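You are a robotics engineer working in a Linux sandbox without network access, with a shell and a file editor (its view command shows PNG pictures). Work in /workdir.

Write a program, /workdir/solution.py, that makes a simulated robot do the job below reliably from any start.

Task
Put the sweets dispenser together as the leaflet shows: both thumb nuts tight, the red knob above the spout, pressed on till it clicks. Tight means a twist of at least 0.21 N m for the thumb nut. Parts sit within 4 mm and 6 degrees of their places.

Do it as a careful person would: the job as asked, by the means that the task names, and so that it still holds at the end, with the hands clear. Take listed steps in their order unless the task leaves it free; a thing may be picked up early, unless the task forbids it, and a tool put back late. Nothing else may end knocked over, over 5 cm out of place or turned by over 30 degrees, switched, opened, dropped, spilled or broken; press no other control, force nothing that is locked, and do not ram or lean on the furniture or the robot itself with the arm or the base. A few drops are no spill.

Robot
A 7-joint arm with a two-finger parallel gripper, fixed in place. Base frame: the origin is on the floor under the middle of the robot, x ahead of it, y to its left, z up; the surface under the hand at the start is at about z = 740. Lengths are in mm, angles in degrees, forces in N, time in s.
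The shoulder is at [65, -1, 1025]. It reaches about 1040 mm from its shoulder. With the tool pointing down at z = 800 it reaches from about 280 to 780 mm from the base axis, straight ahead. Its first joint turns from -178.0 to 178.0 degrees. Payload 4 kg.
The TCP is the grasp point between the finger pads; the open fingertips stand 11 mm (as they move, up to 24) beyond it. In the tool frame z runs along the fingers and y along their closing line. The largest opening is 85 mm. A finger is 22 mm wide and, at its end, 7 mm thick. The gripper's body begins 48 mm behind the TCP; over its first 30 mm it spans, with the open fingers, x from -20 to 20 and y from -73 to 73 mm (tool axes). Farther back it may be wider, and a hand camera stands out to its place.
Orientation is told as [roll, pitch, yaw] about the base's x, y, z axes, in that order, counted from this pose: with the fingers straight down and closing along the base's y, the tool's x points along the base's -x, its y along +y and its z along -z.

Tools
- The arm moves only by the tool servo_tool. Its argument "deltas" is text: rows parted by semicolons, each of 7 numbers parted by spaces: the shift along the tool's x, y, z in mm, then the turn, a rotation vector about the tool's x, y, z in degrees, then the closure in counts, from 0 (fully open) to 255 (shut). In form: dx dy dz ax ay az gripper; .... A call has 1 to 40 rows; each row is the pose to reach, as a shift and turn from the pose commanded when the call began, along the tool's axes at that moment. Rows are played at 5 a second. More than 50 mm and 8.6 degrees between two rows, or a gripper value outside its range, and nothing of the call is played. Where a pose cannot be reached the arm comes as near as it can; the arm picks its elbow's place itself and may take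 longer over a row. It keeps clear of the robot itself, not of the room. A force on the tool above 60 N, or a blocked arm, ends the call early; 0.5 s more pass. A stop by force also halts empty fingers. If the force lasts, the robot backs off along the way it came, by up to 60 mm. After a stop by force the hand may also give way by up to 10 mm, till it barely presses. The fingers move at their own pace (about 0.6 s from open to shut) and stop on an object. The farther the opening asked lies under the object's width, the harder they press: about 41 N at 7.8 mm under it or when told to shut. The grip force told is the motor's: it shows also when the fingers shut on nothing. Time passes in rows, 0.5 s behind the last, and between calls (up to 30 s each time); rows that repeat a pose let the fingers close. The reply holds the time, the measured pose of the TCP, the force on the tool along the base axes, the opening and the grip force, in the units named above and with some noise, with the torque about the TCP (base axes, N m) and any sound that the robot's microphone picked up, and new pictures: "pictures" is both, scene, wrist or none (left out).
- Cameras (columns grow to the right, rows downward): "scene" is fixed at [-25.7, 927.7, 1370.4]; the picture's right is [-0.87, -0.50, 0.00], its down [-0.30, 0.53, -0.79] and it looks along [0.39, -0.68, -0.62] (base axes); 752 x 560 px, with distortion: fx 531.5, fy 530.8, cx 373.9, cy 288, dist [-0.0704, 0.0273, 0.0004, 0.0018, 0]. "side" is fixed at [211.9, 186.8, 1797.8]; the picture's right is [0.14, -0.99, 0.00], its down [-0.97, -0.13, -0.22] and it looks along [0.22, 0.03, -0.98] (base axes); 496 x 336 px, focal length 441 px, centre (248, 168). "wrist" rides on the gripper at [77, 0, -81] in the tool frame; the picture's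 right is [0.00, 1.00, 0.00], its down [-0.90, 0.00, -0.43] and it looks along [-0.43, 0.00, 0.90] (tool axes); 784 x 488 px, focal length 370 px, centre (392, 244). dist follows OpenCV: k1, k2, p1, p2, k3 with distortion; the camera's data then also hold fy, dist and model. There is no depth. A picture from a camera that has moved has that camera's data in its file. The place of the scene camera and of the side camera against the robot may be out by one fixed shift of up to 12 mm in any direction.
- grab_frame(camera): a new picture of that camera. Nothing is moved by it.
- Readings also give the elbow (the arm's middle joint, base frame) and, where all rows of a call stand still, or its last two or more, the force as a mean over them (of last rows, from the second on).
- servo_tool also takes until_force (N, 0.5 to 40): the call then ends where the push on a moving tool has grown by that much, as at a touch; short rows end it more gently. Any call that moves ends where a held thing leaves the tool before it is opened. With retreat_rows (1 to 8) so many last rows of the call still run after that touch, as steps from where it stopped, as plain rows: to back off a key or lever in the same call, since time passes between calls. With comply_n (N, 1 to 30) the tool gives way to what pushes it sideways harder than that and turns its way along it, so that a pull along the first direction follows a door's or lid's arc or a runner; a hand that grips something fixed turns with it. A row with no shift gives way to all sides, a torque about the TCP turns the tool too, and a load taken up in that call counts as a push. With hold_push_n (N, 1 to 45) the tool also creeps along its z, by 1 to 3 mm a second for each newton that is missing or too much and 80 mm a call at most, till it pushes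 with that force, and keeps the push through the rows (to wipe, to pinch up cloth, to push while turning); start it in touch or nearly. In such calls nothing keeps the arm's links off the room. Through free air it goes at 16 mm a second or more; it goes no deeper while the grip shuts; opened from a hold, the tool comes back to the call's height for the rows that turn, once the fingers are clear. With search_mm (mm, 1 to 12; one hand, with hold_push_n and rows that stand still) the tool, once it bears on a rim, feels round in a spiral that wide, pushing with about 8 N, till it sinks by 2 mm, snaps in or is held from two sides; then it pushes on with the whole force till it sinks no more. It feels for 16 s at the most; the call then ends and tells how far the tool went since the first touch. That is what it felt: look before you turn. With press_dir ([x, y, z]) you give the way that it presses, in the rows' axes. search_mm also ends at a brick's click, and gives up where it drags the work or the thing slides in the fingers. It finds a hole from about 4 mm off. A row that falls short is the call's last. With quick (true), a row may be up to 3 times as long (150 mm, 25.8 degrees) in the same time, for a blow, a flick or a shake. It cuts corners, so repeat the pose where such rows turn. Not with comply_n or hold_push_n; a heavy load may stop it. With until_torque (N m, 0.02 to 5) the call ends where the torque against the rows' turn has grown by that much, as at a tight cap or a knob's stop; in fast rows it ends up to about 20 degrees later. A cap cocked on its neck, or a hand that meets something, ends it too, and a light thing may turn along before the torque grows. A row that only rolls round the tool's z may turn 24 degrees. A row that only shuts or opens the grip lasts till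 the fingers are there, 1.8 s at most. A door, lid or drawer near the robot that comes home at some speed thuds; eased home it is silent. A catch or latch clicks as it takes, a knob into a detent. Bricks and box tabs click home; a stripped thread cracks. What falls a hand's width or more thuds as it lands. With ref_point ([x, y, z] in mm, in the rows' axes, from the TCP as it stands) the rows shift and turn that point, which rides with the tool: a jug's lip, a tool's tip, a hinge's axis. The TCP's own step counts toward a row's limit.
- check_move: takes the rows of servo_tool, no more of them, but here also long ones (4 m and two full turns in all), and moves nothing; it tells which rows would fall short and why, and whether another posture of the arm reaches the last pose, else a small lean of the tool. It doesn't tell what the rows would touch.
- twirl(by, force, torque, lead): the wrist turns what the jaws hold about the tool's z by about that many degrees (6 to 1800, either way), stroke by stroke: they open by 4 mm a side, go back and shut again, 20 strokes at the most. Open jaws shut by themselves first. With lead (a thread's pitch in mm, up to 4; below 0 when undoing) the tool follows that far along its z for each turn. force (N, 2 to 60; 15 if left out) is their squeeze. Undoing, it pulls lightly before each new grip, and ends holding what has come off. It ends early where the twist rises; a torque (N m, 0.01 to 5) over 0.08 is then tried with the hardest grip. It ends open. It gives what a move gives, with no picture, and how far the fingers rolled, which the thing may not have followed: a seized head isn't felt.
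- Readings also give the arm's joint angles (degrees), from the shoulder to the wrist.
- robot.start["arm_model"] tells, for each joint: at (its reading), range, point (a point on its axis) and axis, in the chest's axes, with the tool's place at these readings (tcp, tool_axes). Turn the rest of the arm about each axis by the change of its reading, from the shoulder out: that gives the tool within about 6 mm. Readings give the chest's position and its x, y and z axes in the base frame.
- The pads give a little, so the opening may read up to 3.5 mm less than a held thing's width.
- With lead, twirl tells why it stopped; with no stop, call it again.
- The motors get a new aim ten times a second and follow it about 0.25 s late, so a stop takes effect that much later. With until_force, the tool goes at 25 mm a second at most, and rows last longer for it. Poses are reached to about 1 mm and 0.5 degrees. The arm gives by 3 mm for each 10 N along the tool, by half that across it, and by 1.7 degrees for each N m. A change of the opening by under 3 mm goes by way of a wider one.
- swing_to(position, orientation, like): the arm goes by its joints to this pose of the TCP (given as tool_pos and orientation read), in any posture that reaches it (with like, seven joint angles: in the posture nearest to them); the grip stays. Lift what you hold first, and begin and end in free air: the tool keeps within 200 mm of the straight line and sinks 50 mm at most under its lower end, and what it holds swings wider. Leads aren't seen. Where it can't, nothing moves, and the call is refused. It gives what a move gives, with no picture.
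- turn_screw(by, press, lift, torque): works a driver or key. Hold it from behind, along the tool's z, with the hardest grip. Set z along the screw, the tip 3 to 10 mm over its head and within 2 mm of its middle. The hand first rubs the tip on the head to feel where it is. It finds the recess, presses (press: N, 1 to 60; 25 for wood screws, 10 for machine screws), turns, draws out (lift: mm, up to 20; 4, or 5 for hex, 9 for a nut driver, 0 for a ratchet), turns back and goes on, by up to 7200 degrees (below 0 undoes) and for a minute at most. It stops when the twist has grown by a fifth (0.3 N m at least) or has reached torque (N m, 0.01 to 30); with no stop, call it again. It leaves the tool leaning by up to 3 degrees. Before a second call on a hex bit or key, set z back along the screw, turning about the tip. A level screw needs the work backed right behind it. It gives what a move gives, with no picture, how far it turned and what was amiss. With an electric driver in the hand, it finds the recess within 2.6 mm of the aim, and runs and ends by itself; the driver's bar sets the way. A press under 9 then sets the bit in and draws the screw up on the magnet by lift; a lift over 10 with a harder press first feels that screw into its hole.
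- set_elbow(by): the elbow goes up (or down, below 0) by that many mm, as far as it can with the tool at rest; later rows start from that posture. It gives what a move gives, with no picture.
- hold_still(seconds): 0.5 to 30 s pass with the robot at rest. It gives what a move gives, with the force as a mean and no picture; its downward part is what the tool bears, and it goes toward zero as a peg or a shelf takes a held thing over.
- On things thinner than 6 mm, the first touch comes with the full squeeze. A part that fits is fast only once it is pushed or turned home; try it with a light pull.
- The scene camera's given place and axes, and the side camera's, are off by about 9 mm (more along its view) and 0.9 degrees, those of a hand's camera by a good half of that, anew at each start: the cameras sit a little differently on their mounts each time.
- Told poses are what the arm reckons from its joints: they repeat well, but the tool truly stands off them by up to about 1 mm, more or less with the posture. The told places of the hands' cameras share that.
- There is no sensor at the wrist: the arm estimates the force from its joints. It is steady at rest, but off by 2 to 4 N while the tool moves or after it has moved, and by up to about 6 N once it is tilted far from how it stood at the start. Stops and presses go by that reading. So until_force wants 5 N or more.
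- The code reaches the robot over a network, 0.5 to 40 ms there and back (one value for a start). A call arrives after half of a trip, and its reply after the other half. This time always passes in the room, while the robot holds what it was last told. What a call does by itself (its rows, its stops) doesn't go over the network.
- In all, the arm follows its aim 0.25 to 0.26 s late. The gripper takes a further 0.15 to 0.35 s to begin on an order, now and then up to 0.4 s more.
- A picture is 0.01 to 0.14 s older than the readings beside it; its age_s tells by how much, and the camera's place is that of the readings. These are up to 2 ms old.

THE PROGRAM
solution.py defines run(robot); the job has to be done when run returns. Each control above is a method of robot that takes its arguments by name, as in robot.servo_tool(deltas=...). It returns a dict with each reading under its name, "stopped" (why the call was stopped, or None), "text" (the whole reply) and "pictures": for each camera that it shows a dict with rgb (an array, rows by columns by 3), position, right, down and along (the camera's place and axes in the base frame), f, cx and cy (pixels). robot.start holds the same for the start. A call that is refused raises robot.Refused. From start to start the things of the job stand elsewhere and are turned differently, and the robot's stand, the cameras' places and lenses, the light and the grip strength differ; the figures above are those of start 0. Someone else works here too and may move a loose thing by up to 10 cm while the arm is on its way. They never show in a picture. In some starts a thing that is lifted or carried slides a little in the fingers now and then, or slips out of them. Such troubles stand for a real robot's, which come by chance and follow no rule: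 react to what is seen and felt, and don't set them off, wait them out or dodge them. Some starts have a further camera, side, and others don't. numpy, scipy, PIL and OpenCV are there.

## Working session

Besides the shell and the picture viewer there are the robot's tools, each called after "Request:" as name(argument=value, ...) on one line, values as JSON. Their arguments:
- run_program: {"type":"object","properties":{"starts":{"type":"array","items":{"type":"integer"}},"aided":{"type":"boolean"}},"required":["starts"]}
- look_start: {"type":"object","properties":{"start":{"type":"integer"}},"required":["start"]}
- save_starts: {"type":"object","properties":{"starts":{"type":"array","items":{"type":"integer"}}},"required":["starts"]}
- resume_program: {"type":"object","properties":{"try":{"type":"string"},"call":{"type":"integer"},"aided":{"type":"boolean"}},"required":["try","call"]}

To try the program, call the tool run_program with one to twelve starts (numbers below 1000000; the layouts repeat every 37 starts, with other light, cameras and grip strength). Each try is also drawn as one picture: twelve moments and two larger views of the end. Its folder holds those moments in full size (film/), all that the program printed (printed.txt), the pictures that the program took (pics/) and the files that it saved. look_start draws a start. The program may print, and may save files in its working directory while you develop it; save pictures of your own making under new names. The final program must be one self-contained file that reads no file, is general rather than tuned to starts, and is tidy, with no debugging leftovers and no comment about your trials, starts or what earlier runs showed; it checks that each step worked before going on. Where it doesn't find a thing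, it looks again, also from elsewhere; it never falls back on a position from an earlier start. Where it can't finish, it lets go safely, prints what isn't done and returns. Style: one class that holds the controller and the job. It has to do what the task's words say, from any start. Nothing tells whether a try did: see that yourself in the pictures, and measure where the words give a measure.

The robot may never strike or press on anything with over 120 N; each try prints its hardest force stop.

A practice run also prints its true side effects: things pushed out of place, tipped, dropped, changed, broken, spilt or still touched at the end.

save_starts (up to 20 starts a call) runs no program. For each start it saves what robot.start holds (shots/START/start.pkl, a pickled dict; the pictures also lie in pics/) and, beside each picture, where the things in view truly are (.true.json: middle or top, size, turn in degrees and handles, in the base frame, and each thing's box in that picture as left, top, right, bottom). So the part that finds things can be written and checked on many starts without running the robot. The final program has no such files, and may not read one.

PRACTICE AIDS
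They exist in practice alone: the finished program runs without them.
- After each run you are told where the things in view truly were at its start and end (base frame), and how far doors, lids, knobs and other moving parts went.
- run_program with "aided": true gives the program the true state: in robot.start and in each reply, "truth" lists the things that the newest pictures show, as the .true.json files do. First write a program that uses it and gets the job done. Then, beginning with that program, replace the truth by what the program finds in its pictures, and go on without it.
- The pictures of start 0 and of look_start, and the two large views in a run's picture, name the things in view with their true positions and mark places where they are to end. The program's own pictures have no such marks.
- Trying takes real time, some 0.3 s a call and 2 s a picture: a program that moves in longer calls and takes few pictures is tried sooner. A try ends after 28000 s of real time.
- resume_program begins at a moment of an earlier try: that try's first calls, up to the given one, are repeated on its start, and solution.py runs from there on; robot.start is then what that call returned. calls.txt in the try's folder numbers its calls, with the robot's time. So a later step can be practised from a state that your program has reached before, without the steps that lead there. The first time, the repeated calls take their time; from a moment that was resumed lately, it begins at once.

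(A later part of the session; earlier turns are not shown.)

Request:
run_program(starts=[28,29,30,31,32,36,26,35,16,19], aided=true)

```text
start 28: the program ran to its end; ended at 1096 s after 525 calls; force stops 0; side effects: none; picture: runs/047_start28/film.png
truly, at the start (base frame, mm): catch dish middle [245.0, 366.0, 751.0], turned -39.0 degrees; wheel housing middle [186.0, 488.0, 766.0], turned 13.0 degrees; paddle wheel middle [171.0, 635.0, 759.0], turned -41.0 degrees; sweets hopper middle [301.0, 693.0, 797.0], turned 127.0 degrees; hopper baffle middle [721.0, 118.0, 770.0], turned 21.0 degrees; hopper lid middle [713.0, 402.0, 754.0], turned -111.0 degrees; sweets ticket middle [604.0, 146.0, 770.0], turned -23.0 degrees; thumb nut middle [298.0, 574.0, 747.0], turned -64.0 degrees; thumb nut middle [575.0, 279.0, 747.0], turned 138.0 degrees; dispenser knob middle [431.0, 166.0, 752.0], turned -104.0 degrees; dispenser stand middle [394.0, 422.0, 808.0], turned -45.0 degrees; ticket rest middle [605.0, 148.0, 748.0], turned -23.0 degrees
truly, at the end (base frame, mm): catch dish middle [354.0, 383.0, 761.0], turned -45.0 degrees; wheel housing middle [424.0, 453.0, 836.0], turned -45.0 degrees; paddle wheel middle [418.0, 447.0, 840.0], turned -45.0 degrees; sweets hopper middle [425.0, 452.0, 921.0], turned 135.0 degrees; hopper baffle middle [424.0, 451.0, 938.0], turned 135.0 degrees; hopper lid middle [425.0, 452.0, 984.0], turned -45.0 degrees; sweets ticket middle [426.0, 452.0, 1007.0], turned 135.0 degrees; thumb nut middle [356.0, 521.0, 876.0], turned -28.0 degrees; thumb nut middle [493.0, 384.0, 876.0], turned 65.0 degrees; dispenser knob middle [391.0, 420.0, 840.0], turned -45.0 degrees; dispenser stand middle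 [393.0, 421.0, 808.0], turned -45.0 degrees; leaflet middle [538.0, 735.0, 873.0], turned -40.0 degrees
placed 10 N 31.7 []

start 29: the program ran to its end; ended at 1623 s after 597 calls; force stops 0; side effects: none; picture: runs/047_start29/film.png
truly, at the start (base frame, mm): catch dish middle [354.0, 201.0, 751.0], turned 72.0 degrees; wheel housing middle [452.0, 532.0, 766.0], turned -147.0 degrees; paddle wheel middle [39.0, 565.0, 759.0], turned -9.0 degrees; sweets hopper middle [211.0, 695.0, 797.0], turned -83.0 degrees; hopper baffle middle [625.0, 337.0, 770.0], turned 98.0 degrees; hopper lid middle [506.0, 270.0, 754.0], turned 20.0 degrees; sweets ticket middle [465.0, 99.0, 770.0], turned -65.0 degrees; thumb nut middle [123.0, 370.0, 747.0], turned 75.0 degrees; thumb nut middle [562.0, 185.0, 747.0], turned -89.0 degrees; dispenser knob middle [536.0, 381.0, 752.0], turned 125.0 degrees; dispenser stand middle [323.0, 422.0, 808.0], turned -45.0 degrees
truly, at the end (base frame, mm): catch dish middle [285.0, 383.0, 761.0], turned -45.0 degrees; wheel housing middle [354.0, 452.0, 836.0], turned -45.0 degrees; paddle wheel middle [349.0, 446.0, 840.0], turned -45.0 degrees; sweets hopper middle [354.0, 452.0, 921.0], turned -45.0 degrees; hopper baffle middle [354.0, 452.0, 938.0], turned 134.0 degrees; hopper lid middle [354.0, 452.0, 984.0], turned 134.0 degrees; sweets ticket middle [354.0, 453.0, 1007.0], turned 134.0 degrees; thumb nut middle [286.0, 521.0, 876.0], turned 135.0 degrees; thumb nut middle [422.0, 383.0, 876.0], turned -166.0 degrees; dispenser knob middle [321.0, 419.0, 840.0], turned -45.0 degrees; dispenser stand middle [323.0, 421.0, 808.0], turned -45.0 degrees; leaflet middle [645.0, 588.0, 873.0],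 turned -43.0 degrees
placed 10 N 22.8 ['Setback: the housing is not where it was.']

start 30: the program ran to its end; ended at 1325 s after 648 calls; force stops 0; side effects: none; picture: runs/047_start30/film.png
truly, at the start (base frame, mm): catch dish middle [380.0, 131.0, 751.0], turned -123.0 degrees; wheel housing middle [279.0, 237.0, 766.0], turned 108.0 degrees; paddle wheel middle [45.0, 591.0, 759.0], turned -8.0 degrees; sweets hopper middle [300.0, 613.0, 797.0], turned 49.0 degrees; hopper baffle middle [680.0, 195.0, 770.0], turned -47.0 degrees; hopper lid middle [572.0, 288.0, 754.0], turned 54.0 degrees; sweets ticket middle [518.0, 140.0, 770.0], turned -26.0 degrees; thumb nut middle [155.0, 496.0, 747.0], turned 86.0 degrees; thumb nut middle [100.0, 408.0, 747.0], turned -38.0 degrees; dispenser knob middle [647.0, 119.0, 752.0], turned 111.0 degrees; dispenser stand middle [358.0, 387.0, 808.0], turned -45.0 degrees; ticket rest middle [519.0, 141.0, 748.0], turned -26.0 degrees; leaflet middle [630.0, 607.0, 873.0], turned -43.0 degrees
truly, at the end (base frame, mm): catch dish middle [320.0, 349.0, 761.0], turned 135.0 degrees; wheel housing middle [389.0, 418.0, 836.0], turned 136.0 degrees; paddle wheel middle [383.0, 411.0, 840.0], turned -43.0 degrees; sweets hopper middle [390.0, 418.0, 921.0], turned 135.0 degrees; hopper baffle middle [389.0, 418.0, 938.0], turned -45.0 degrees; hopper lid middle [390.0, 417.0, 984.0], turned 135.0 degrees; sweets ticket middle [391.0, 417.0, 1007.0], turned 135.0 degrees; thumb nut middle [320.0, 486.0, 876.0], turned 152.0 degrees; thumb nut middle [458.0, 349.0, 876.0], turned -152.0 degrees; dispenser knob middle [357.0, 383.0, 840.0], turned -43.0 degrees; dispenser stand middle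 [358.0, 387.0, 808.0], turned -45.0 degrees; leaflet middle [630.0, 607.0, 873.0], turned -43.0 degrees
placed 10 N 36.5 ['Setback: the wheel slipped out of the fingers.', 'Setback: the wheel slipped out of the fingers.', 'Setback: the hopper slipped out of the fingers.']

start 31: the program ran to its end; ended at 1467 s after 596 calls; force stops 0; side effects: none; picture: runs/047_start31/film.png
truly, at the start (base frame, mm): catch dish middle [214.0, 310.0, 751.0], turned -141.0 degrees; wheel housing middle [47.0, 582.0, 766.0], turned -128.0 degrees; paddle wheel middle [204.0, 448.0, 759.0], turned 9.0 degrees; sweets hopper middle [234.0, 626.0, 797.0], turned -45.0 degrees; hopper baffle middle [654.0, 229.0, 770.0], turned -144.0 degrees; hopper lid middle [490.0, 134.0, 754.0], turned -32.0 degrees; sweets ticket middle [569.0, 21.0, 770.0], turned -62.0 degrees; thumb nut middle [339.0, 203.0, 747.0], turned -11.0 degrees; thumb nut middle [501.0, 417.0, 747.0], turned -13.0 degrees; dispenser knob middle [836.0, 73.0, 752.0], turned -125.0 degrees; dispenser stand middle [393.0, 351.0, 808.0], turned -45.0 degrees
truly, at the end (base frame, mm): catch dish middle [357.0, 313.0, 761.0], turned -45.0 degrees; wheel housing middle [425.0, 383.0, 836.0], turned 135.0 degrees; paddle wheel middle [419.0, 377.0, 840.0], turned -45.0 degrees; sweets hopper middle [425.0, 382.0, 921.0], turned -45.0 degrees; hopper baffle middle [426.0, 382.0, 938.0], turned -45.0 degrees; hopper lid middle [425.0, 383.0, 984.0], turned 135.0 degrees; sweets ticket middle [424.0, 382.0, 1007.0], turned 135.0 degrees; thumb nut middle [494.0, 314.0, 876.0], turned -87.0 degrees; thumb nut middle [356.0, 450.0, 876.0], turned 102.0 degrees; dispenser knob middle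 [392.0, 350.0, 840.0], turned 135.0 degrees; dispenser stand middle [394.0, 351.0, 808.0], turned -45.0 degrees; leaflet middle [605.0, 568.0, 873.0], turned -38.0 degrees
placed 10 N 23.7 []

start 32: the program ran to its end; ended at 1231 s after 597 calls; force stops 0; side effects: none; picture: runs/047_start32/film.png
truly, at the start (base frame, mm): catch dish middle [440.0, 158.0, 751.0], turned 65.0 degrees; wheel housing middle [128.0, 390.0, 766.0], turned -125.0 degrees; paddle wheel middle [64.0, 535.0, 759.0], turned -22.0 degrees; sweets hopper middle [201.0, 702.0, 797.0], turned 48.0 degrees; hopper baffle middle [753.0, 168.0, 770.0], turned 76.0 degrees; hopper lid middle [569.0, 244.0, 754.0], turned 122.0 degrees; sweets ticket middle [555.0, 65.0, 770.0], turned -55.0 degrees; thumb nut middle [166.0, 511.0, 747.0], turned 18.0 degrees; thumb nut middle [574.0, -14.0, 747.0], turned 38.0 degrees; dispenser knob middle [687.0, 93.0, 752.0], turned -63.0 degrees; dispenser stand middle [358.0, 387.0, 808.0], turned -45.0 degrees; ticket rest middle [557.0, 66.0, 748.0], turned -55.0 degrees; leaflet middle [547.0, 577.0, 873.0], turned -44.0 degrees
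truly, at the end (base frame, mm): catch dish middle [321.0, 348.0, 761.0], turned 135.0 degrees; wheel housing middle [389.0, 418.0, 836.0], turned 135.0 degrees; paddle wheel middle [383.0, 413.0, 840.0], turned -45.0 degrees; sweets hopper middle [389.0, 417.0, 921.0], turned 135.0 degrees; hopper baffle middle [388.0, 417.0, 938.0], turned 135.0 degrees; hopper lid middle [388.0, 417.0, 984.0], turned -45.0 degrees; sweets ticket middle [388.0, 418.0, 1007.0], turned 135.0 degrees; thumb nut middle [320.0, 486.0, 876.0], turned -103.0 degrees; thumb nut middle [458.0, 349.0, 876.0], turned -45.0 degrees; dispenser knob middle [356.0, 385.0, 840.0], turned 135.0 degrees; dispenser stand middle [358.0, 386.0, 808.0], turned -45.0 degrees; leaflet middle [547.0, 577.0, 873.0], turned -44.0 degrees
placed 10 N 29.7 ['Setback: the left nut slipped out of the fingers.', 'Setback: the lid slipped out of the fingers.']

start 36: the program ran to its end; ended at 1141 s after 559 calls; force stops 0; side effects: none; picture: runs/047_start36/film.png
truly, at the start (base frame, mm): catch dish middle [691.0, 308.0, 751.0], turned 27.0 degrees; wheel housing middle [557.0, 525.0, 766.0], turned -131.0 degrees; paddle wheel middle [195.0, 638.0, 759.0], turned -45.0 degrees; sweets hopper middle [303.0, 725.0, 797.0], turned -47.0 degrees; hopper baffle middle [890.0, 254.0, 770.0], turned -17.0 degrees; hopper lid middle [513.0, 135.0, 754.0], turned -59.0 degrees; sweets ticket middle [738.0, 188.0, 770.0], turned -47.0 degrees; thumb nut middle [400.0, 584.0, 747.0], turned 140.0 degrees; thumb nut middle [431.0, 265.0, 747.0], turned 170.0 degrees; dispenser knob middle [708.0, 113.0, 752.0], turned -133.0 degrees
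truly, at the end (base frame, mm): catch dish middle [426.0, 384.0, 761.0], turned 135.0 degrees; wheel housing middle [495.0, 453.0, 836.0], turned -45.0 degrees; paddle wheel middle [489.0, 448.0, 840.0], turned -45.0 degrees; sweets hopper middle [496.0, 453.0, 921.0], turned -45.0 degrees; hopper baffle middle [496.0, 453.0, 938.0], turned 135.0 degrees; hopper lid middle [495.0, 453.0, 984.0], turned 135.0 degrees; sweets ticket middle [495.0, 453.0, 1007.0], turned -45.0 degrees; thumb nut middle [427.0, 521.0, 876.0], turned -149.0 degrees; thumb nut middle [564.0, 383.0, 876.0], turned 89.0 degrees; dispenser knob middle [462.0, 420.0, 840.0], turned 135.0 degrees; dispenser stand middle [464.0, 421.0, 808.0], turned -45.0 degrees; leaflet middle [689.0, 661.0, 873.0], turned -49.0 degrees
placed 10 N 34.0 []

start 26: the program ran to its end; ended at 1530 s after 581 calls; force stops 0; side effects: none; picture: runs/047_start26/film.png
truly, at the start (base frame, mm): catch dish middle [460.0, 261.0, 751.0], turned -131.0 degrees; wheel housing middle [226.0, 315.0, 766.0], turned 30.0 degrees; paddle wheel middle [72.0, 584.0, 759.0], turned -28.0 degrees; sweets hopper middle [235.0, 720.0, 797.0], turned 131.0 degrees; hopper baffle middle [700.0, 134.0, 770.0], turned -29.0 degrees; hopper lid middle [552.0, 378.0, 754.0], turned -178.0 degrees; sweets ticket middle [516.0, 60.0, 770.0], turned -73.0 degrees; thumb nut middle [67.0, 712.0, 747.0], turned 39.0 degrees; thumb nut middle [471.0, 143.0, 747.0], turned -39.0 degrees; dispenser knob middle [303.0, 256.0, 752.0], turned 161.0 degrees; ticket rest middle [518.0, 61.0, 748.0], turned -73.0 degrees
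truly, at the end (base frame, mm): catch dish middle [284.0, 382.0, 761.0], turned -45.0 degrees; wheel housing middle [354.0, 452.0, 836.0], turned -46.0 degrees; paddle wheel middle [348.0, 446.0, 840.0], turned -45.0 degrees; sweets hopper middle [354.0, 452.0, 921.0], turned 134.0 degrees; hopper baffle middle [354.0, 452.0, 938.0], turned -45.0 degrees; hopper lid middle [355.0, 452.0, 984.0], turned -46.0 degrees; sweets ticket middle [354.0, 451.0, 1007.0], turned 134.0 degrees; thumb nut middle [286.0, 521.0, 876.0], turned 69.0 degrees; thumb nut middle [422.0, 382.0, 876.0], turned -89.0 degrees; dispenser knob middle [321.0, 419.0, 840.0], turned -45.0 degrees; dispenser stand middle [323.0, 421.0, 808.0], turned -46.0 degrees; leaflet middle [563.0, 683.0, 873.0], turned -47.0 degrees
placed 10 N 21.8 []

start 35: the program ran to its end; ended at 1476 s after 773 calls; force stops 0; side effects: none; picture: runs/047_start35/film.png
truly, at the start (base frame, mm): catch dish middle [503.0, -142.0, 751.0], turned 176.0 degrees; wheel housing middle [643.0, 347.0, 766.0], turned 150.0 degrees; paddle wheel middle [531.0, 343.0, 759.0], turned -97.0 degrees; sweets hopper middle [760.0, 515.0, 797.0], turned 124.0 degrees; hopper baffle middle [899.0, -215.0, 770.0], turned -16.0 degrees; hopper lid middle [767.0, -143.0, 754.0], turned -73.0 degrees; sweets ticket middle [598.0, -301.0, 770.0], turned -122.0 degrees; thumb nut middle [527.0, -57.0, 747.0], turned 35.0 degrees; thumb nut middle [763.0, 1.0, 747.0], turned 8.0 degrees; dispenser knob middle [603.0, -193.0, 752.0], turned -75.0 degrees; ticket rest middle [599.0, -302.0, 748.0], turned -122.0 degrees; dispenser stand middle [627.0, 120.0, 808.0], turned -90.0 degrees
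truly, at the end (base frame, mm): catch dish middle [571.0, 121.0, 761.0], turned -91.0 degrees; wheel housing middle [670.0, 120.0, 836.0], turned 89.0 degrees; paddle wheel middle [662.0, 120.0, 840.0], turned -91.0 degrees; sweets hopper middle [670.0, 120.0, 921.0], turned 90.0 degrees; hopper baffle middle [670.0, 120.0, 938.0], turned 90.0 degrees; hopper lid middle [671.0, 120.0, 984.0], turned 90.0 degrees; sweets ticket middle [670.0, 120.0, 1007.0], turned -90.0 degrees; thumb nut middle [669.0, 23.0, 876.0], turned -42.0 degrees; thumb nut middle [670.0, 217.0, 876.0], turned -6.0 degrees; dispenser knob middle [623.0, 121.0, 840.0], turned 89.0 degrees; dispenser stand middle [626.0, 120.0, 808.0], turned -90.0 degrees; leaflet middle [915.0, 170.0, 873.0], turned -95.0 degrees
placed 10 N 36.9 ['Setback: the left nut slipped out of the fingers.', 'Setback: the fingers missed the left nut.', 'Setback: the fingers missed the left nut.', 'Setback: the left nut slipped out of the fingers.']

start 16: the program ran to its end; ended at 1070 s after 496 calls; force stops 0; side effects: none; picture: runs/047_start16/film.png
truly, at the start (base frame, mm): catch dish middle [365.0, 312.0, 751.0], turned -148.0 degrees; wheel housing middle [500.0, 547.0, 766.0], turned -96.0 degrees; paddle wheel middle [387.0, 574.0, 759.0], turned -71.0 degrees; sweets hopper middle [611.0, 619.0, 797.0], turned 95.0 degrees; hopper baffle middle [790.0, -29.0, 770.0], turned 77.0 degrees; hopper lid middle [561.0, 199.0, 754.0], turned -176.0 degrees; sweets ticket middle [441.0, 71.0, 770.0], turned -109.0 degrees; thumb nut middle [389.0, 428.0, 747.0], turned 42.0 degrees; thumb nut middle [435.0, 164.0, 747.0], turned 68.0 degrees; dispenser knob middle [436.0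, -37.0, 752.0], turned -65.0 degrees; ticket rest middle [443.0, 70.0, 748.0], turned -109.0 degrees
truly, at the end (base frame, mm): catch dish middle [472.0, 369.0, 761.0], turned -89.0 degrees; wheel housing middle [570.0, 370.0, 836.0], turned 90.0 degrees; paddle wheel middle [562.0, 370.0, 840.0], turned -90.0 degrees; sweets hopper middle [570.0, 370.0, 921.0], turned 90.0 degrees; hopper baffle middle [570.0, 371.0, 938.0], turned 90.0 degrees; hopper lid middle [570.0, 371.0, 984.0], turned -90.0 degrees; sweets ticket middle [570.0, 371.0, 1007.0], turned 90.0 degrees; thumb nut middle [569.0, 467.0, 876.0], turned 72.0 degrees; thumb nut middle [570.0, 273.0, 876.0], turned -32.0 degrees; dispenser knob middle [523.0, 370.0, 840.0], turned -90.0 degrees; dispenser stand middle [526.0, 370.0, 808.0], turned -90.0 degrees; leaflet middle [839.0, 480.0, 873.0], turned -77.0 degrees
placed 10 N 32.3 []

start 19: the program ran to its end; ended at 1106 s after 533 calls; force stops 0; side effects: none; picture: runs/047_start19/film.png
truly, at the start (base frame, mm): catch dish middle [322.0, 5.0, 751.0], turned 143.0 degrees; wheel housing middle [641.0, 65.0, 766.0], turned 145.0 degrees; paddle wheel middle [331.0, 187.0, 759.0], turned -70.0 degrees; sweets hopper middle [559.0, 180.0, 797.0], turned 15.0 degrees; hopper baffle middle [470.0, -240.0, 770.0], turned -111.0 degrees; hopper lid middle [639.0, -64.0, 754.0], turned -93.0 degrees; sweets ticket middle [325.0, -432.0, 770.0], turned -70.0 degrees; thumb nut middle [330.0, -112.0, 747.0], turned 27.0 degrees; thumb nut middle [559.0, -204.0, 747.0], turned -4.0 degrees; dispenser knob middle [596.0, -360.0, 752.0], turned -179.0 degrees; ticket rest middle [327.0, -431.0, 748.0], turned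 -70.0 degrees
truly, at the end (base frame, mm): catch dish middle [421.0, -29.0, 761.0], turned -90.0 degrees; wheel housing middle [520.0, -30.0, 836.0], turned 90.0 degrees; paddle wheel middle [512.0, -30.0, 840.0], turned -90.0 degrees; sweets hopper middle [520.0, -31.0, 921.0], turned -90.0 degrees; hopper baffle middle [520.0, -31.0, 938.0], turned -90.0 degrees; hopper lid middle [520.0, -32.0, 984.0], turned -90.0 degrees; sweets ticket middle [520.0, -31.0, 1007.0], turned -89.0 degrees; thumb nut middle [520.0, 67.0, 876.0], turned 140.0 degrees; thumb nut middle [519.0, -127.0, 876.0], turned -74.0 degrees; dispenser knob middle [473.0, -30.0, 840.0], turned -90.0 degrees; dispenser stand middle [476.0, -30.0, 808.0], turned -90.0 degrees; leaflet middle [803.0, -53.0, 873.0], turned -91.0 degrees
placed 10 N 31.7 ['Setback: the knob is not where it was.']
```

```bash
cd /workdir; grep -H tighten runs/047_*/log.txt | sed 's/runs.047_//; s/.log.txt: *tighten//' ; echo; grep -v "follow_stand\|swing" runs/047_start35/log.txt | sed -n '/mark left nut/,/mark right nut/p' | cut -c1-190
```

```text
start16 N 38.3 ssSSFFFFS
start16 N 37.2 ssSSFFFfS
start19 N 37.3 sssSSFfFfS
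start19 N 36.4 sssSSFfFfS
start26 N 27.1 sssSSffffffFfffffffffffffS
start26 N 26.7 ssSSfFfffffffffffffffffffS
start28 N 36.8 sssSSFFffS
start28 N 36.6 ssssSSFFFFS
start29 N 27.1 ssssSSFfFFfFFFFffffFffFfFFS
start29 N 27.7 ssssSSfFFfFfffffffffffffFS
start30 N 41.5 sssSSFFFFS
start30 N 42.0 sssSSFFFFS
start31 N 28.9 sssSSffffffffffffffffS
start31 N 29.4 ssssSSfffffffffffffffS
start32 N 35.1 sssSSFFfFS
start32 N 35.0 ssSSFFFFS
start35 N 41.5 ssSSFFFFS
start35 N 42.0 ssSSFFFFS
start36 N 40.3 sssSSFFfFS
start36 N 39.7 sssSSFFFFS

== mark left nut184 call 184 t 260.4 cpu 41
  find left nut v[55, 56] 1.22 at [762.   1. 747.] up [-0. -0.  1.] yaw 10 err [-1.  0.  0.] tyaw 8.0 tilt 0
  plan left nut 20 (grip 0 w28, 0, 0) cpu 0
  v057 place_again left nut 0.83 d [ 0.2 -0.1 -0. ] [0. 0. 0.] err [-1.3  0.3  0.4] yaw 2.0 tilt 0
  v058 place_again left nut 0.64 d [-0.3 -0.5  0. ] [ 0. -0. -0.] err [-1.6 -0.2  0.4] yaw 2.0 tilt 0
  v059 place_again left nut 0.62 d [-0.2  0.5 -0. ] [ 0. -0.  0.] err [-1.8 -0.7 -0.6] yaw 2.0 tilt 1
Setback: the left nut slipped out of the fingers.
  at t 291.4 call 211 tool [762.   2. 799.] open 0.0
== mark left nut213 call 213 t 294.3 cpu 43
  TRUTH moved nut [785.0, -42.0, 747.0] 62.0 180 50
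  find left nut v[60, 61, 62] 1.28 at [784. -41. 745.] up [-0.04  0.04  1.  ] yaw 10 err [-1.  1. -2.] tyaw 62.0 tilt 180
  find left nut v[63] 1.07 at [782. -44. 750.] up [0.6  0.5  0.62] yaw 9 err [-3. -2.  3.] tyaw 62.0 tilt 180
  plan left nut None cpu 0
  plan left nut 85 (grip 14 w28, 22, 29) cpu 4
  v064 place_again left nut 0.54 d [3.  2.1 0. ] [-0.  0.  1.] err [ 0.  -0.2  3.4] yaw -0.3 tilt 180
  v065 place_again left nut 0.47 d [ 0.4  0.3 -0. ] [-0.  -0.  -0.2] err [0.4 0.2 3.4] yaw -0.5 tilt 180
Setback: the fingers missed the left nut.
  at t 343.6 call 243 tool [780. -50. 778.] open 0.0
== mark left nut245 call 245 t 346.6 cpu 55
  find left nut v[66, 67, 68] 1.17 at [788. -39. 746.] up [-0.    0.07  1.  ] yaw 10 err [-1.  0. -1.] tyaw 60.0 tilt 180
  find left nut v[69] 0.99 at [788. -39. 747.] up [ 0.01 -0.03 -1.  ] yaw 9 err [-1. -0. -0.] tyaw 60.0 tilt 180
  plan left nut None cpu 0
  plan left nut 664 (grip 26 w28, 28, 59) cpu 2
  v070 place_again left nut 0.54 d [ 0.3  0.7 -0. ] [-0. -0.  0.] err [-1.   0.5 -0.1] yaw 9.2 tilt 180
  v071 place_again left nut 0.44 d [ 0.3 -1.1 -0. ] [ 0. -0. -0.] err [-0.7 -0.6 -0.1] yaw 9.2 tilt 180
  v072 place_again left nut 0.56 d [0.5 1.3 0. ] [-0. -0. -0.] err [-0.3  0.7 -1.1] yaw 9.2 tilt 180
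  at t 419.4 call 292 tool [499. 349. 795.] open 35.3
== mark left nut294 call 294 t 422.0 cpu 70
  find left nut v[73, 74, 75] 0.96 at [547. 396. 754.] up [ 0.99  0.13 -0.06] yaw -140 err [-1.  1. -0.] tyaw 135.0 tilt 90
  find left nut v[77, 78, 79] 0.84 at [549. 398. 754.] up [0.6  0.46 0.65] yaw -201 err [ 1.  3. -0.] tyaw 135.0 tilt 90
  plan left nut None cpu 0
  plan left nut 80 (grip 26 w28, 7, 45) cpu 3
  v080 place_again left nut 0.52 d [ 0.3 -0.4 -0. ] [-0.  -0.   0.7] err [ 0.9  2.9 -0.4] yaw -13.3 tilt 90
  v081 place_again left nut 0.36 d [-1.1 -0.3  0. ] [ 0.  -0.  -0.2] err [-0.3  2.5 -0.4] yaw -13.5 tilt 90
Setback: the fingers missed the left nut.
  at t 494.0 call 336 tool [551. 401. 781.] open 15.1
== mark left nut338 call 338 t 496.7 cpu 86
  find left nut v[82, 83, 84] 0.98 at [549. 398. 753.] up [0.99 0.14 0.02] yaw -90 err [-0. -0. -1.] tyaw -178.0 tilt 90
  find left nut v[86, 87, 88] 0.88 at [548. 397. 754.] up [ 0.99  0.13 -0.01] yaw -90 err [-1. -1.  0.] tyaw -178.0 tilt 90
  plan left nut None cpu 0
  plan left nut 196 (grip 26 w28, 17, 59) cpu 3
  v089 place_again left nut 0.46 d [ 0.1  0.6 -0. ] [-0.  -0.   0.4] err [-0.7 -0.   0. ] yaw -1.5 tilt 90
  v090 place_again left nut 0.55 d [-0.5 -0.5 -0. ] [ 0.  -0.  -0.6] err [-1.1 -0.5  0. ] yaw -2.0 tilt 90
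  v091 place_again left nut 0.74 d [ 0.6  0.4 -0. ] [-0.  -0.   0.3] err [-0.6 -0.   0. ] yaw -1.7 tilt 90
Setback: the left nut slipped out of the fingers.
  at t 553.7 call 377 tool [545. 407. 809.] open 0.0
== mark left nut379 call 379 t 556.4 cpu 99
  TRUTH moved nut [542.0, 376.0, 754.0] 143.0 90 22
  find left nut v[92, 93, 94] 0.98 at [541. 376. 754.] up [0.99 0.13 0.04] yaw 52 err [-1.  0. -0.] tyaw 143.0 tilt 90
  find left nut v[96, 97, 98] 0.86 at [540. 376. 754.] up [0.99 0.14 0.01] yaw 61 err [-2. -0. -0.] tyaw 143.0 tilt 90
  plan left nut None cpu 0
  plan left nut 136 (grip 26 w28, 45, 45) cpu 4
  v099 place_again left nut 0.69 d [1.  0.6 0. ] [-0.  0. -1.] err [-1.3  0.3 -0.2] yaw 7.0 tilt 90
  v100 place_again left nut 0.47 d [0.9 1.  0. ] [-0.   0.   0.1] err [-0.4  1.3 -0.2] yaw 7.1 tilt 90
  v101 place_again left nut 0.61 d [-0.2 -1.   0. ] [-0.   0.  -0.1] err [-0.7  0.3 -0.2] yaw 7.0 tilt 90
   [425 check: row 29, 30, 31 (row 29: joint 6, 7 at its end (1 is at the shoulder); short by 1.0 mm and 50.0 degrees; another posture of the arm reaches the last pose)]
  at t 648.1 call 433 tool [505. 356. 807.] open 35.3
== mark left nut435 call 435 t 650.5 cpu 119
  find left nut v[102, 103] 1.29 at [545. 398. 747.] up [0. 0. 1.] yaw 8 err [ 0. -0.  0.] tyaw -55.0 tilt 0
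  plan left nut 8 (grip 0 w28, 0, 0) cpu 0
  v104 place_again left nut 0.78 d [-0.6 -0.3 -0. ] [0. 0. 0.] err [-0.5 -0.3  0.4] yaw 3.5 tilt 0
  v105 place_again left nut 0.70 d [ 0.3 -0.2 -0. ] [ 0. -0. -0.] err [-0.2 -0.5  0.4] yaw 3.5 tilt 0
  v106 place_again left nut 0.66 d [ 0.   0.1 -0. ] [ 0. -0.  0.] err [-0.2 -0.4 -0.6] yaw 3.5 tilt 0
  v107 inspect left nut 0.62 d [0.1 0.1 0.1] [0.4 0.3 0. ] err [-1.1  0.4 -0. ] yaw 3.0 tilt 0
  v108 inspect left nut 0.62 d [0.  0.1 0. ] [0.2 0.1 0. ] err [-1.3 -0.4  0.2] yaw 3.0 tilt 1
  offer True short 6.9 [-0.7, -0.2, 0.0]
  tighten N 41.5 ssSSFFFFS
The left nut is in place.
== mark right nut504 call 504 t 923.5 cpu 121
```

```bash
cd /workdir && grep -H "check:\|REFUSED\|out of reach\|stopped" runs/047_*/log.txt | sed 's/runs.047_//; s/.log.txt: */ /' | cut -c1-170 | head -50; grep -c swing runs/047_*/log.txt | tr '\n' ' '; grep -h "swing joints" runs/047_*/log.txt | awk '{print $NF}' | tr -d ']' | sort -n | tail -3
```

```text
start16 [372 check: row 32, 33, 34, 35, 36, 37, 38 (row 32: joint 5, 7 at its end (1 is at the shoulder); short by 2.0 mm and 28.0 degrees; another posture of the arm rea
start26 [563 check: row 32, 33, 34, 35, 36, 37 (row 32: joint 6, 7 at its end (1 is at the shoulder); short by 5.0 mm and 83.0 degrees; another posture of the arm reaches
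start29 [579 check: row 32, 33, 34, 35, 36 (row 32: joint 6, 7 at its end (1 is at the shoulder); short by 5.0 mm and 78.0 degrees; another posture of the arm reaches the
start30 [164 check: row 27, 28, 29, 30, 31, 32, 33 (row 27: joint 7 at its end (1 is at the shoulder); short by 0.0 mm and 63.0 degrees; another posture of the arm reache
start30 [186 servo_tool stopped: stopped in row 18: the held thing left the tool; the commanded pose is now the measured one]
start31 [579 check: row 31, 32, 33, 34, 35 (row 31: joint 6, 7 at its end (1 is at the shoulder); short by 4.0 mm and 67.0 degrees; another posture of the arm reaches the
start32 [219 servo_tool stopped: stopped in row 8: the held thing left the tool; the commanded pose is now the measured one]
start32 [487 check: row 32, 33, 34, 35 (row 32: joint 6, 7 at its end (1 is at the shoulder); short by 2.0 mm and 64.0 degrees; another posture of the arm reaches the las
start32 [513 check: row 27, 28, 29, 30, 31 (row 27: joint 7 at its end (1 is at the shoulder); short by 2.0 mm and 102.0 degrees; another posture of the arm reaches the l
start32 [579 check: row 31, 32, 33, 34 (row 31: joint 6, 7 at its end (1 is at the shoulder); short by 5.0 mm and 66.0 degrees; another posture of the arm reaches the las
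start35 [425 check: row 29, 30, 31 (row 29: joint 6, 7 at its end (1 is at the shoulder); short by 1.0 mm and 50.0 degrees; another posture of the arm reaches the last po
start36 [498 check: row 32, 33, 34, 35 (row 32: joint 6, 7 at its end (1 is at the shoulder); short by 5.0 mm and 79.0 degrees; another posture of the arm reaches the las
runs/047_start16/log.txt:21 runs/047_start19/log.txt:43 runs/047_start26/log.txt:35 runs/047_start28/log.txt:43 runs/047_start29/log.txt:33 runs/047_start30/log.txt:36 runs/047_start31/log.txt:38 runs/047_start32/log.txt:16 runs/047_start35/log.txt:49 runs/047_start36/log.txt:42 7.3
10.8
13.2
```

```bash
cd /workdir && grep -v "follow_stand\|swing\|place_again" runs/047_start30/log.txt | sed -n '/mark wheel/,/mark left nut/p' | cut -c1-170; grep -v "follow_stand\|swing\|place_again" runs/047_start32/log.txt | grep -A7 "Setback" | cut -c1-170; grep -h -A1 "slipped" runs/04[37]_*/log.txt | grep -v "^--" | paste - - | cut -c1-150
```

```text
== mark wheel115 call 115 t 165.1 cpu 35
  find wheel v[33, 34] 1.27 at [ 44. 591. 759.] up [1. 0. 0.] yaw -8 err [-1.  0. -0.] tyaw -8.0 tilt 90
  plan wheel 34 (grip 0 w3, 30, 0) cpu 0
Setback: the wheel slipped out of the fingers.
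  at t 194.7 call 139 tool [ 63. 598. 819.] open 0.0
== mark wheel141 call 141 t 197.3 cpu 36
  TRUTH moved wheel [-12.0, 638.0, 759.0] 107.0 90 72
  find wheel v[38, 39, 40] 1.28 at [-12. 638. 758.] up [ 1. -0. -0.] yaw -73 err [ 0.  0. -1.] tyaw 107.0 tilt 90
  find wheel v[42, 43, 44] 1.21 at [-12. 638. 758.] up [1. 0. 0.] yaw -73 err [ 0.  0. -1.] tyaw 107.0 tilt 90
  plan wheel 60 (grip 0 w3, 30, 0) cpu 0
   [164 check: row 27, 28, 29, 30, 31, 32, 33 (row 27: joint 7 at its end (1 is at the shoulder); short by 0.0 mm and 63.0 degrees; another posture of the arm reaches the
   [186 servo_tool stopped: stopped in row 18: the held thing left the tool; the commanded pose is now the measured one]
   [186 heard: thud]
Setback: the wheel slipped out of the fingers.
  at t 283.6 call 186 tool [269. 527. 976.] open 0.0
== mark wheel188 call 188 t 286.2 cpu 68
  TRUTH moved wheel [210.0, 605.0, 759.0] 126.0 90 92
  find wheel v[48, 49, 50] 1.24 at [210. 605. 758.] up [ 1.   -0.01 -0.  ] yaw -54 err [ 0.  0. -1.] tyaw 126.0 tilt 90
  find wheel v[52, 53, 54] 1.19 at [210. 605. 758.] up [ 1.  0. -0.] yaw -54 err [ 0.  0. -1.] tyaw 126.0 tilt 90
  plan wheel 85 (grip 10 w3, 33, 15) cpu 1
  v058 inspect wheel 0.76 d [-0.1 -0.2  0.5] [-0.1  0.1 -0.1] err [-0.3 -0.2 -0.1] yaw -64.7 tilt 90
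  v059 inspect wheel 0.77 d [0.1 0.1 0.3] [ 0.2 -0.2 -0.1] err [-0.3 -0.  -0.5] yaw -64.8 tilt 90
  offer True short -0.1 [0.4, -1.2, 1.5]
  v064 confirm wheel 0.68 d [ 0.9 -0.6  0.5] [0.8 1.1 0.1] err [ 0.4 -0.3 -0.2] yaw 0.2 tilt 90
  seated True [0.8 0.4 0.4] [1.  1.4]
The wheel is in place.
== mark hopper244 call 244 t 389.1 cpu 100
  find hopper v[65, 66] 1.27 at [299. 613. 797.] up [ 0. -0.  1.] yaw 49 err [-1. -0.  0.] tyaw 49.0 tilt 0
  plan hopper 5 (grip 0 w58, 0, 0) cpu 0
Setback: the hopper slipped out of the fingers.
  at t 416.6 call 268 tool [299. 612. 874.] open 47.2
== mark hopper270 call 270 t 419.4 cpu 102
  TRUTH moved hopper [286.0, 638.0, 797.0] 48.0 0 29
  find hopper v[70, 71, 72] 1.28 at [286. 637. 797.] up [-0. -0.  1.] yaw 48 err [-0. -1. -0.] tyaw 48.0 tilt 0
  find hopper v[74, 75, 76] 1.33 at [286. 638. 797.] up [-0.  0.  1.] yaw 48 err [-0. -0. -0.] tyaw 48.0 tilt 0
  plan hopper 5 (grip 0 w58, 0, 0) cpu 0
  v080 inspect hopper 0.89 d [-0.1  0.6  0.1] [ 0.3  0.  -0.1] err [-0.5 -0.9 -1.4] yaw -0.1 tilt 0
  v081 inspect hopper 0.93 d [-0.3  0.2  0.7] [-0.1  0.2  0. ] err [-0.9 -0.  -1. ] yaw -0.1 tilt 0
  offer True short 0.1 [1.1, 1.0, -0.1]
  v084 confirm hopper 0.92 d [ 0.3 -0.2 -0.5] [ 0.1 -0.1  0. ] err [-0.1 -1.1 -1.2] yaw -0.1 tilt 0
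  seated True [ 0.3  0.5 -0.4] [0.7 0.1]
The hopper is in place.
== mark left nut327 call 327 t 521.0 cpu 133
Setback: the left nut slipped out of the fingers.
  at t 298.3 call 219 tool [199. 509. 862.] open 0.0
== mark left nut221 call 221 t 300.9 cpu 43
  TRUTH moved nut [138.0, 515.0, 747.0] -171.0 0 61
  find left nut v[60, 61, 62] 1.29 at [138. 516. 748.] up [0.03 0.03 1.  ] yaw 0 err [0. 1. 1.] tyaw -171.0 tilt 0
  find left nut v[64, 65, 66] 1.14 at [138. 515. 747.] up [-0.01  0.02  1.  ] yaw 9 err [-0.  0.  0.] tyaw -171.0 tilt 0
  plan left nut 11 (grip 0 w28, 1, 0) cpu 0
  v070 inspect left nut 0.64 d [ 0.2 -0.3  0.8] [ 0.2  1.  -0. ] err [-2.  -0.3  0.7] yaw -0.9 tilt 2
--
Setback: the lid slipped out of the fingers.
  at t 1053.9 call 488 tool [588. 281. 904.] open 0.0
== mark lid490 call 490 t 1056.5 cpu 74
  find lid v[108, 109, 110] 1.39 at [601. 291. 753.] up [-0.   -0.01  1.  ] yaw -222 err [-1. -0. -1.] tyaw 138.0 tilt 0
  find lid v[112, 113, 114] 1.31 at [601. 291. 754.] up [-0. -0.  1.] yaw -222 err [-1. -0.  0.] tyaw 138.0 tilt 0
  plan lid 7 (grip 0 w15, 0, 0) cpu 0
   [513 check: row 27, 28, 29, 30, 31 (row 27: joint 7 at its end (1 is at the shoulder); short by 2.0 mm and 102.0 degrees; another posture of the arm reaches the last p
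  v118 inspect lid 0.75 d [-0.1  0.4 -0.2] [ 0.4  0.3 -0.2] err [-0.6 -0.5 -0.1] yaw 0.0 tilt 0
Setback: the ticket slipped out of the fingers.	  at t 1480.6 call 686 tool [544. 254. 826.] open 0.0
Setback: the wheel slipped out of the fingers.	  at t 194.7 call 139 tool [ 63. 598. 819.] open 0.0
Setback: the wheel slipped out of the fingers.	  at t 283.6 call 186 tool [269. 527. 976.] open 0.0
Setback: the hopper slipped out of the fingers.	  at t 416.6 call 268 tool [299. 612. 874.] open 47.2
Setback: the left nut slipped out of the fingers.	  at t 298.3 call 219 tool [199. 509. 862.] open 0.0
Setback: the lid slipped out of the fingers.	  at t 1053.9 call 488 tool [588. 281. 904.] open 0.0
Setback: the left nut slipped out of the fingers.	  at t 291.4 call 211 tool [762.   2. 799.] open 0.0
Setback: the left nut slipped out of the fingers.	  at t 553.7 call 377 tool [545. 407. 809.] open 0.0
```

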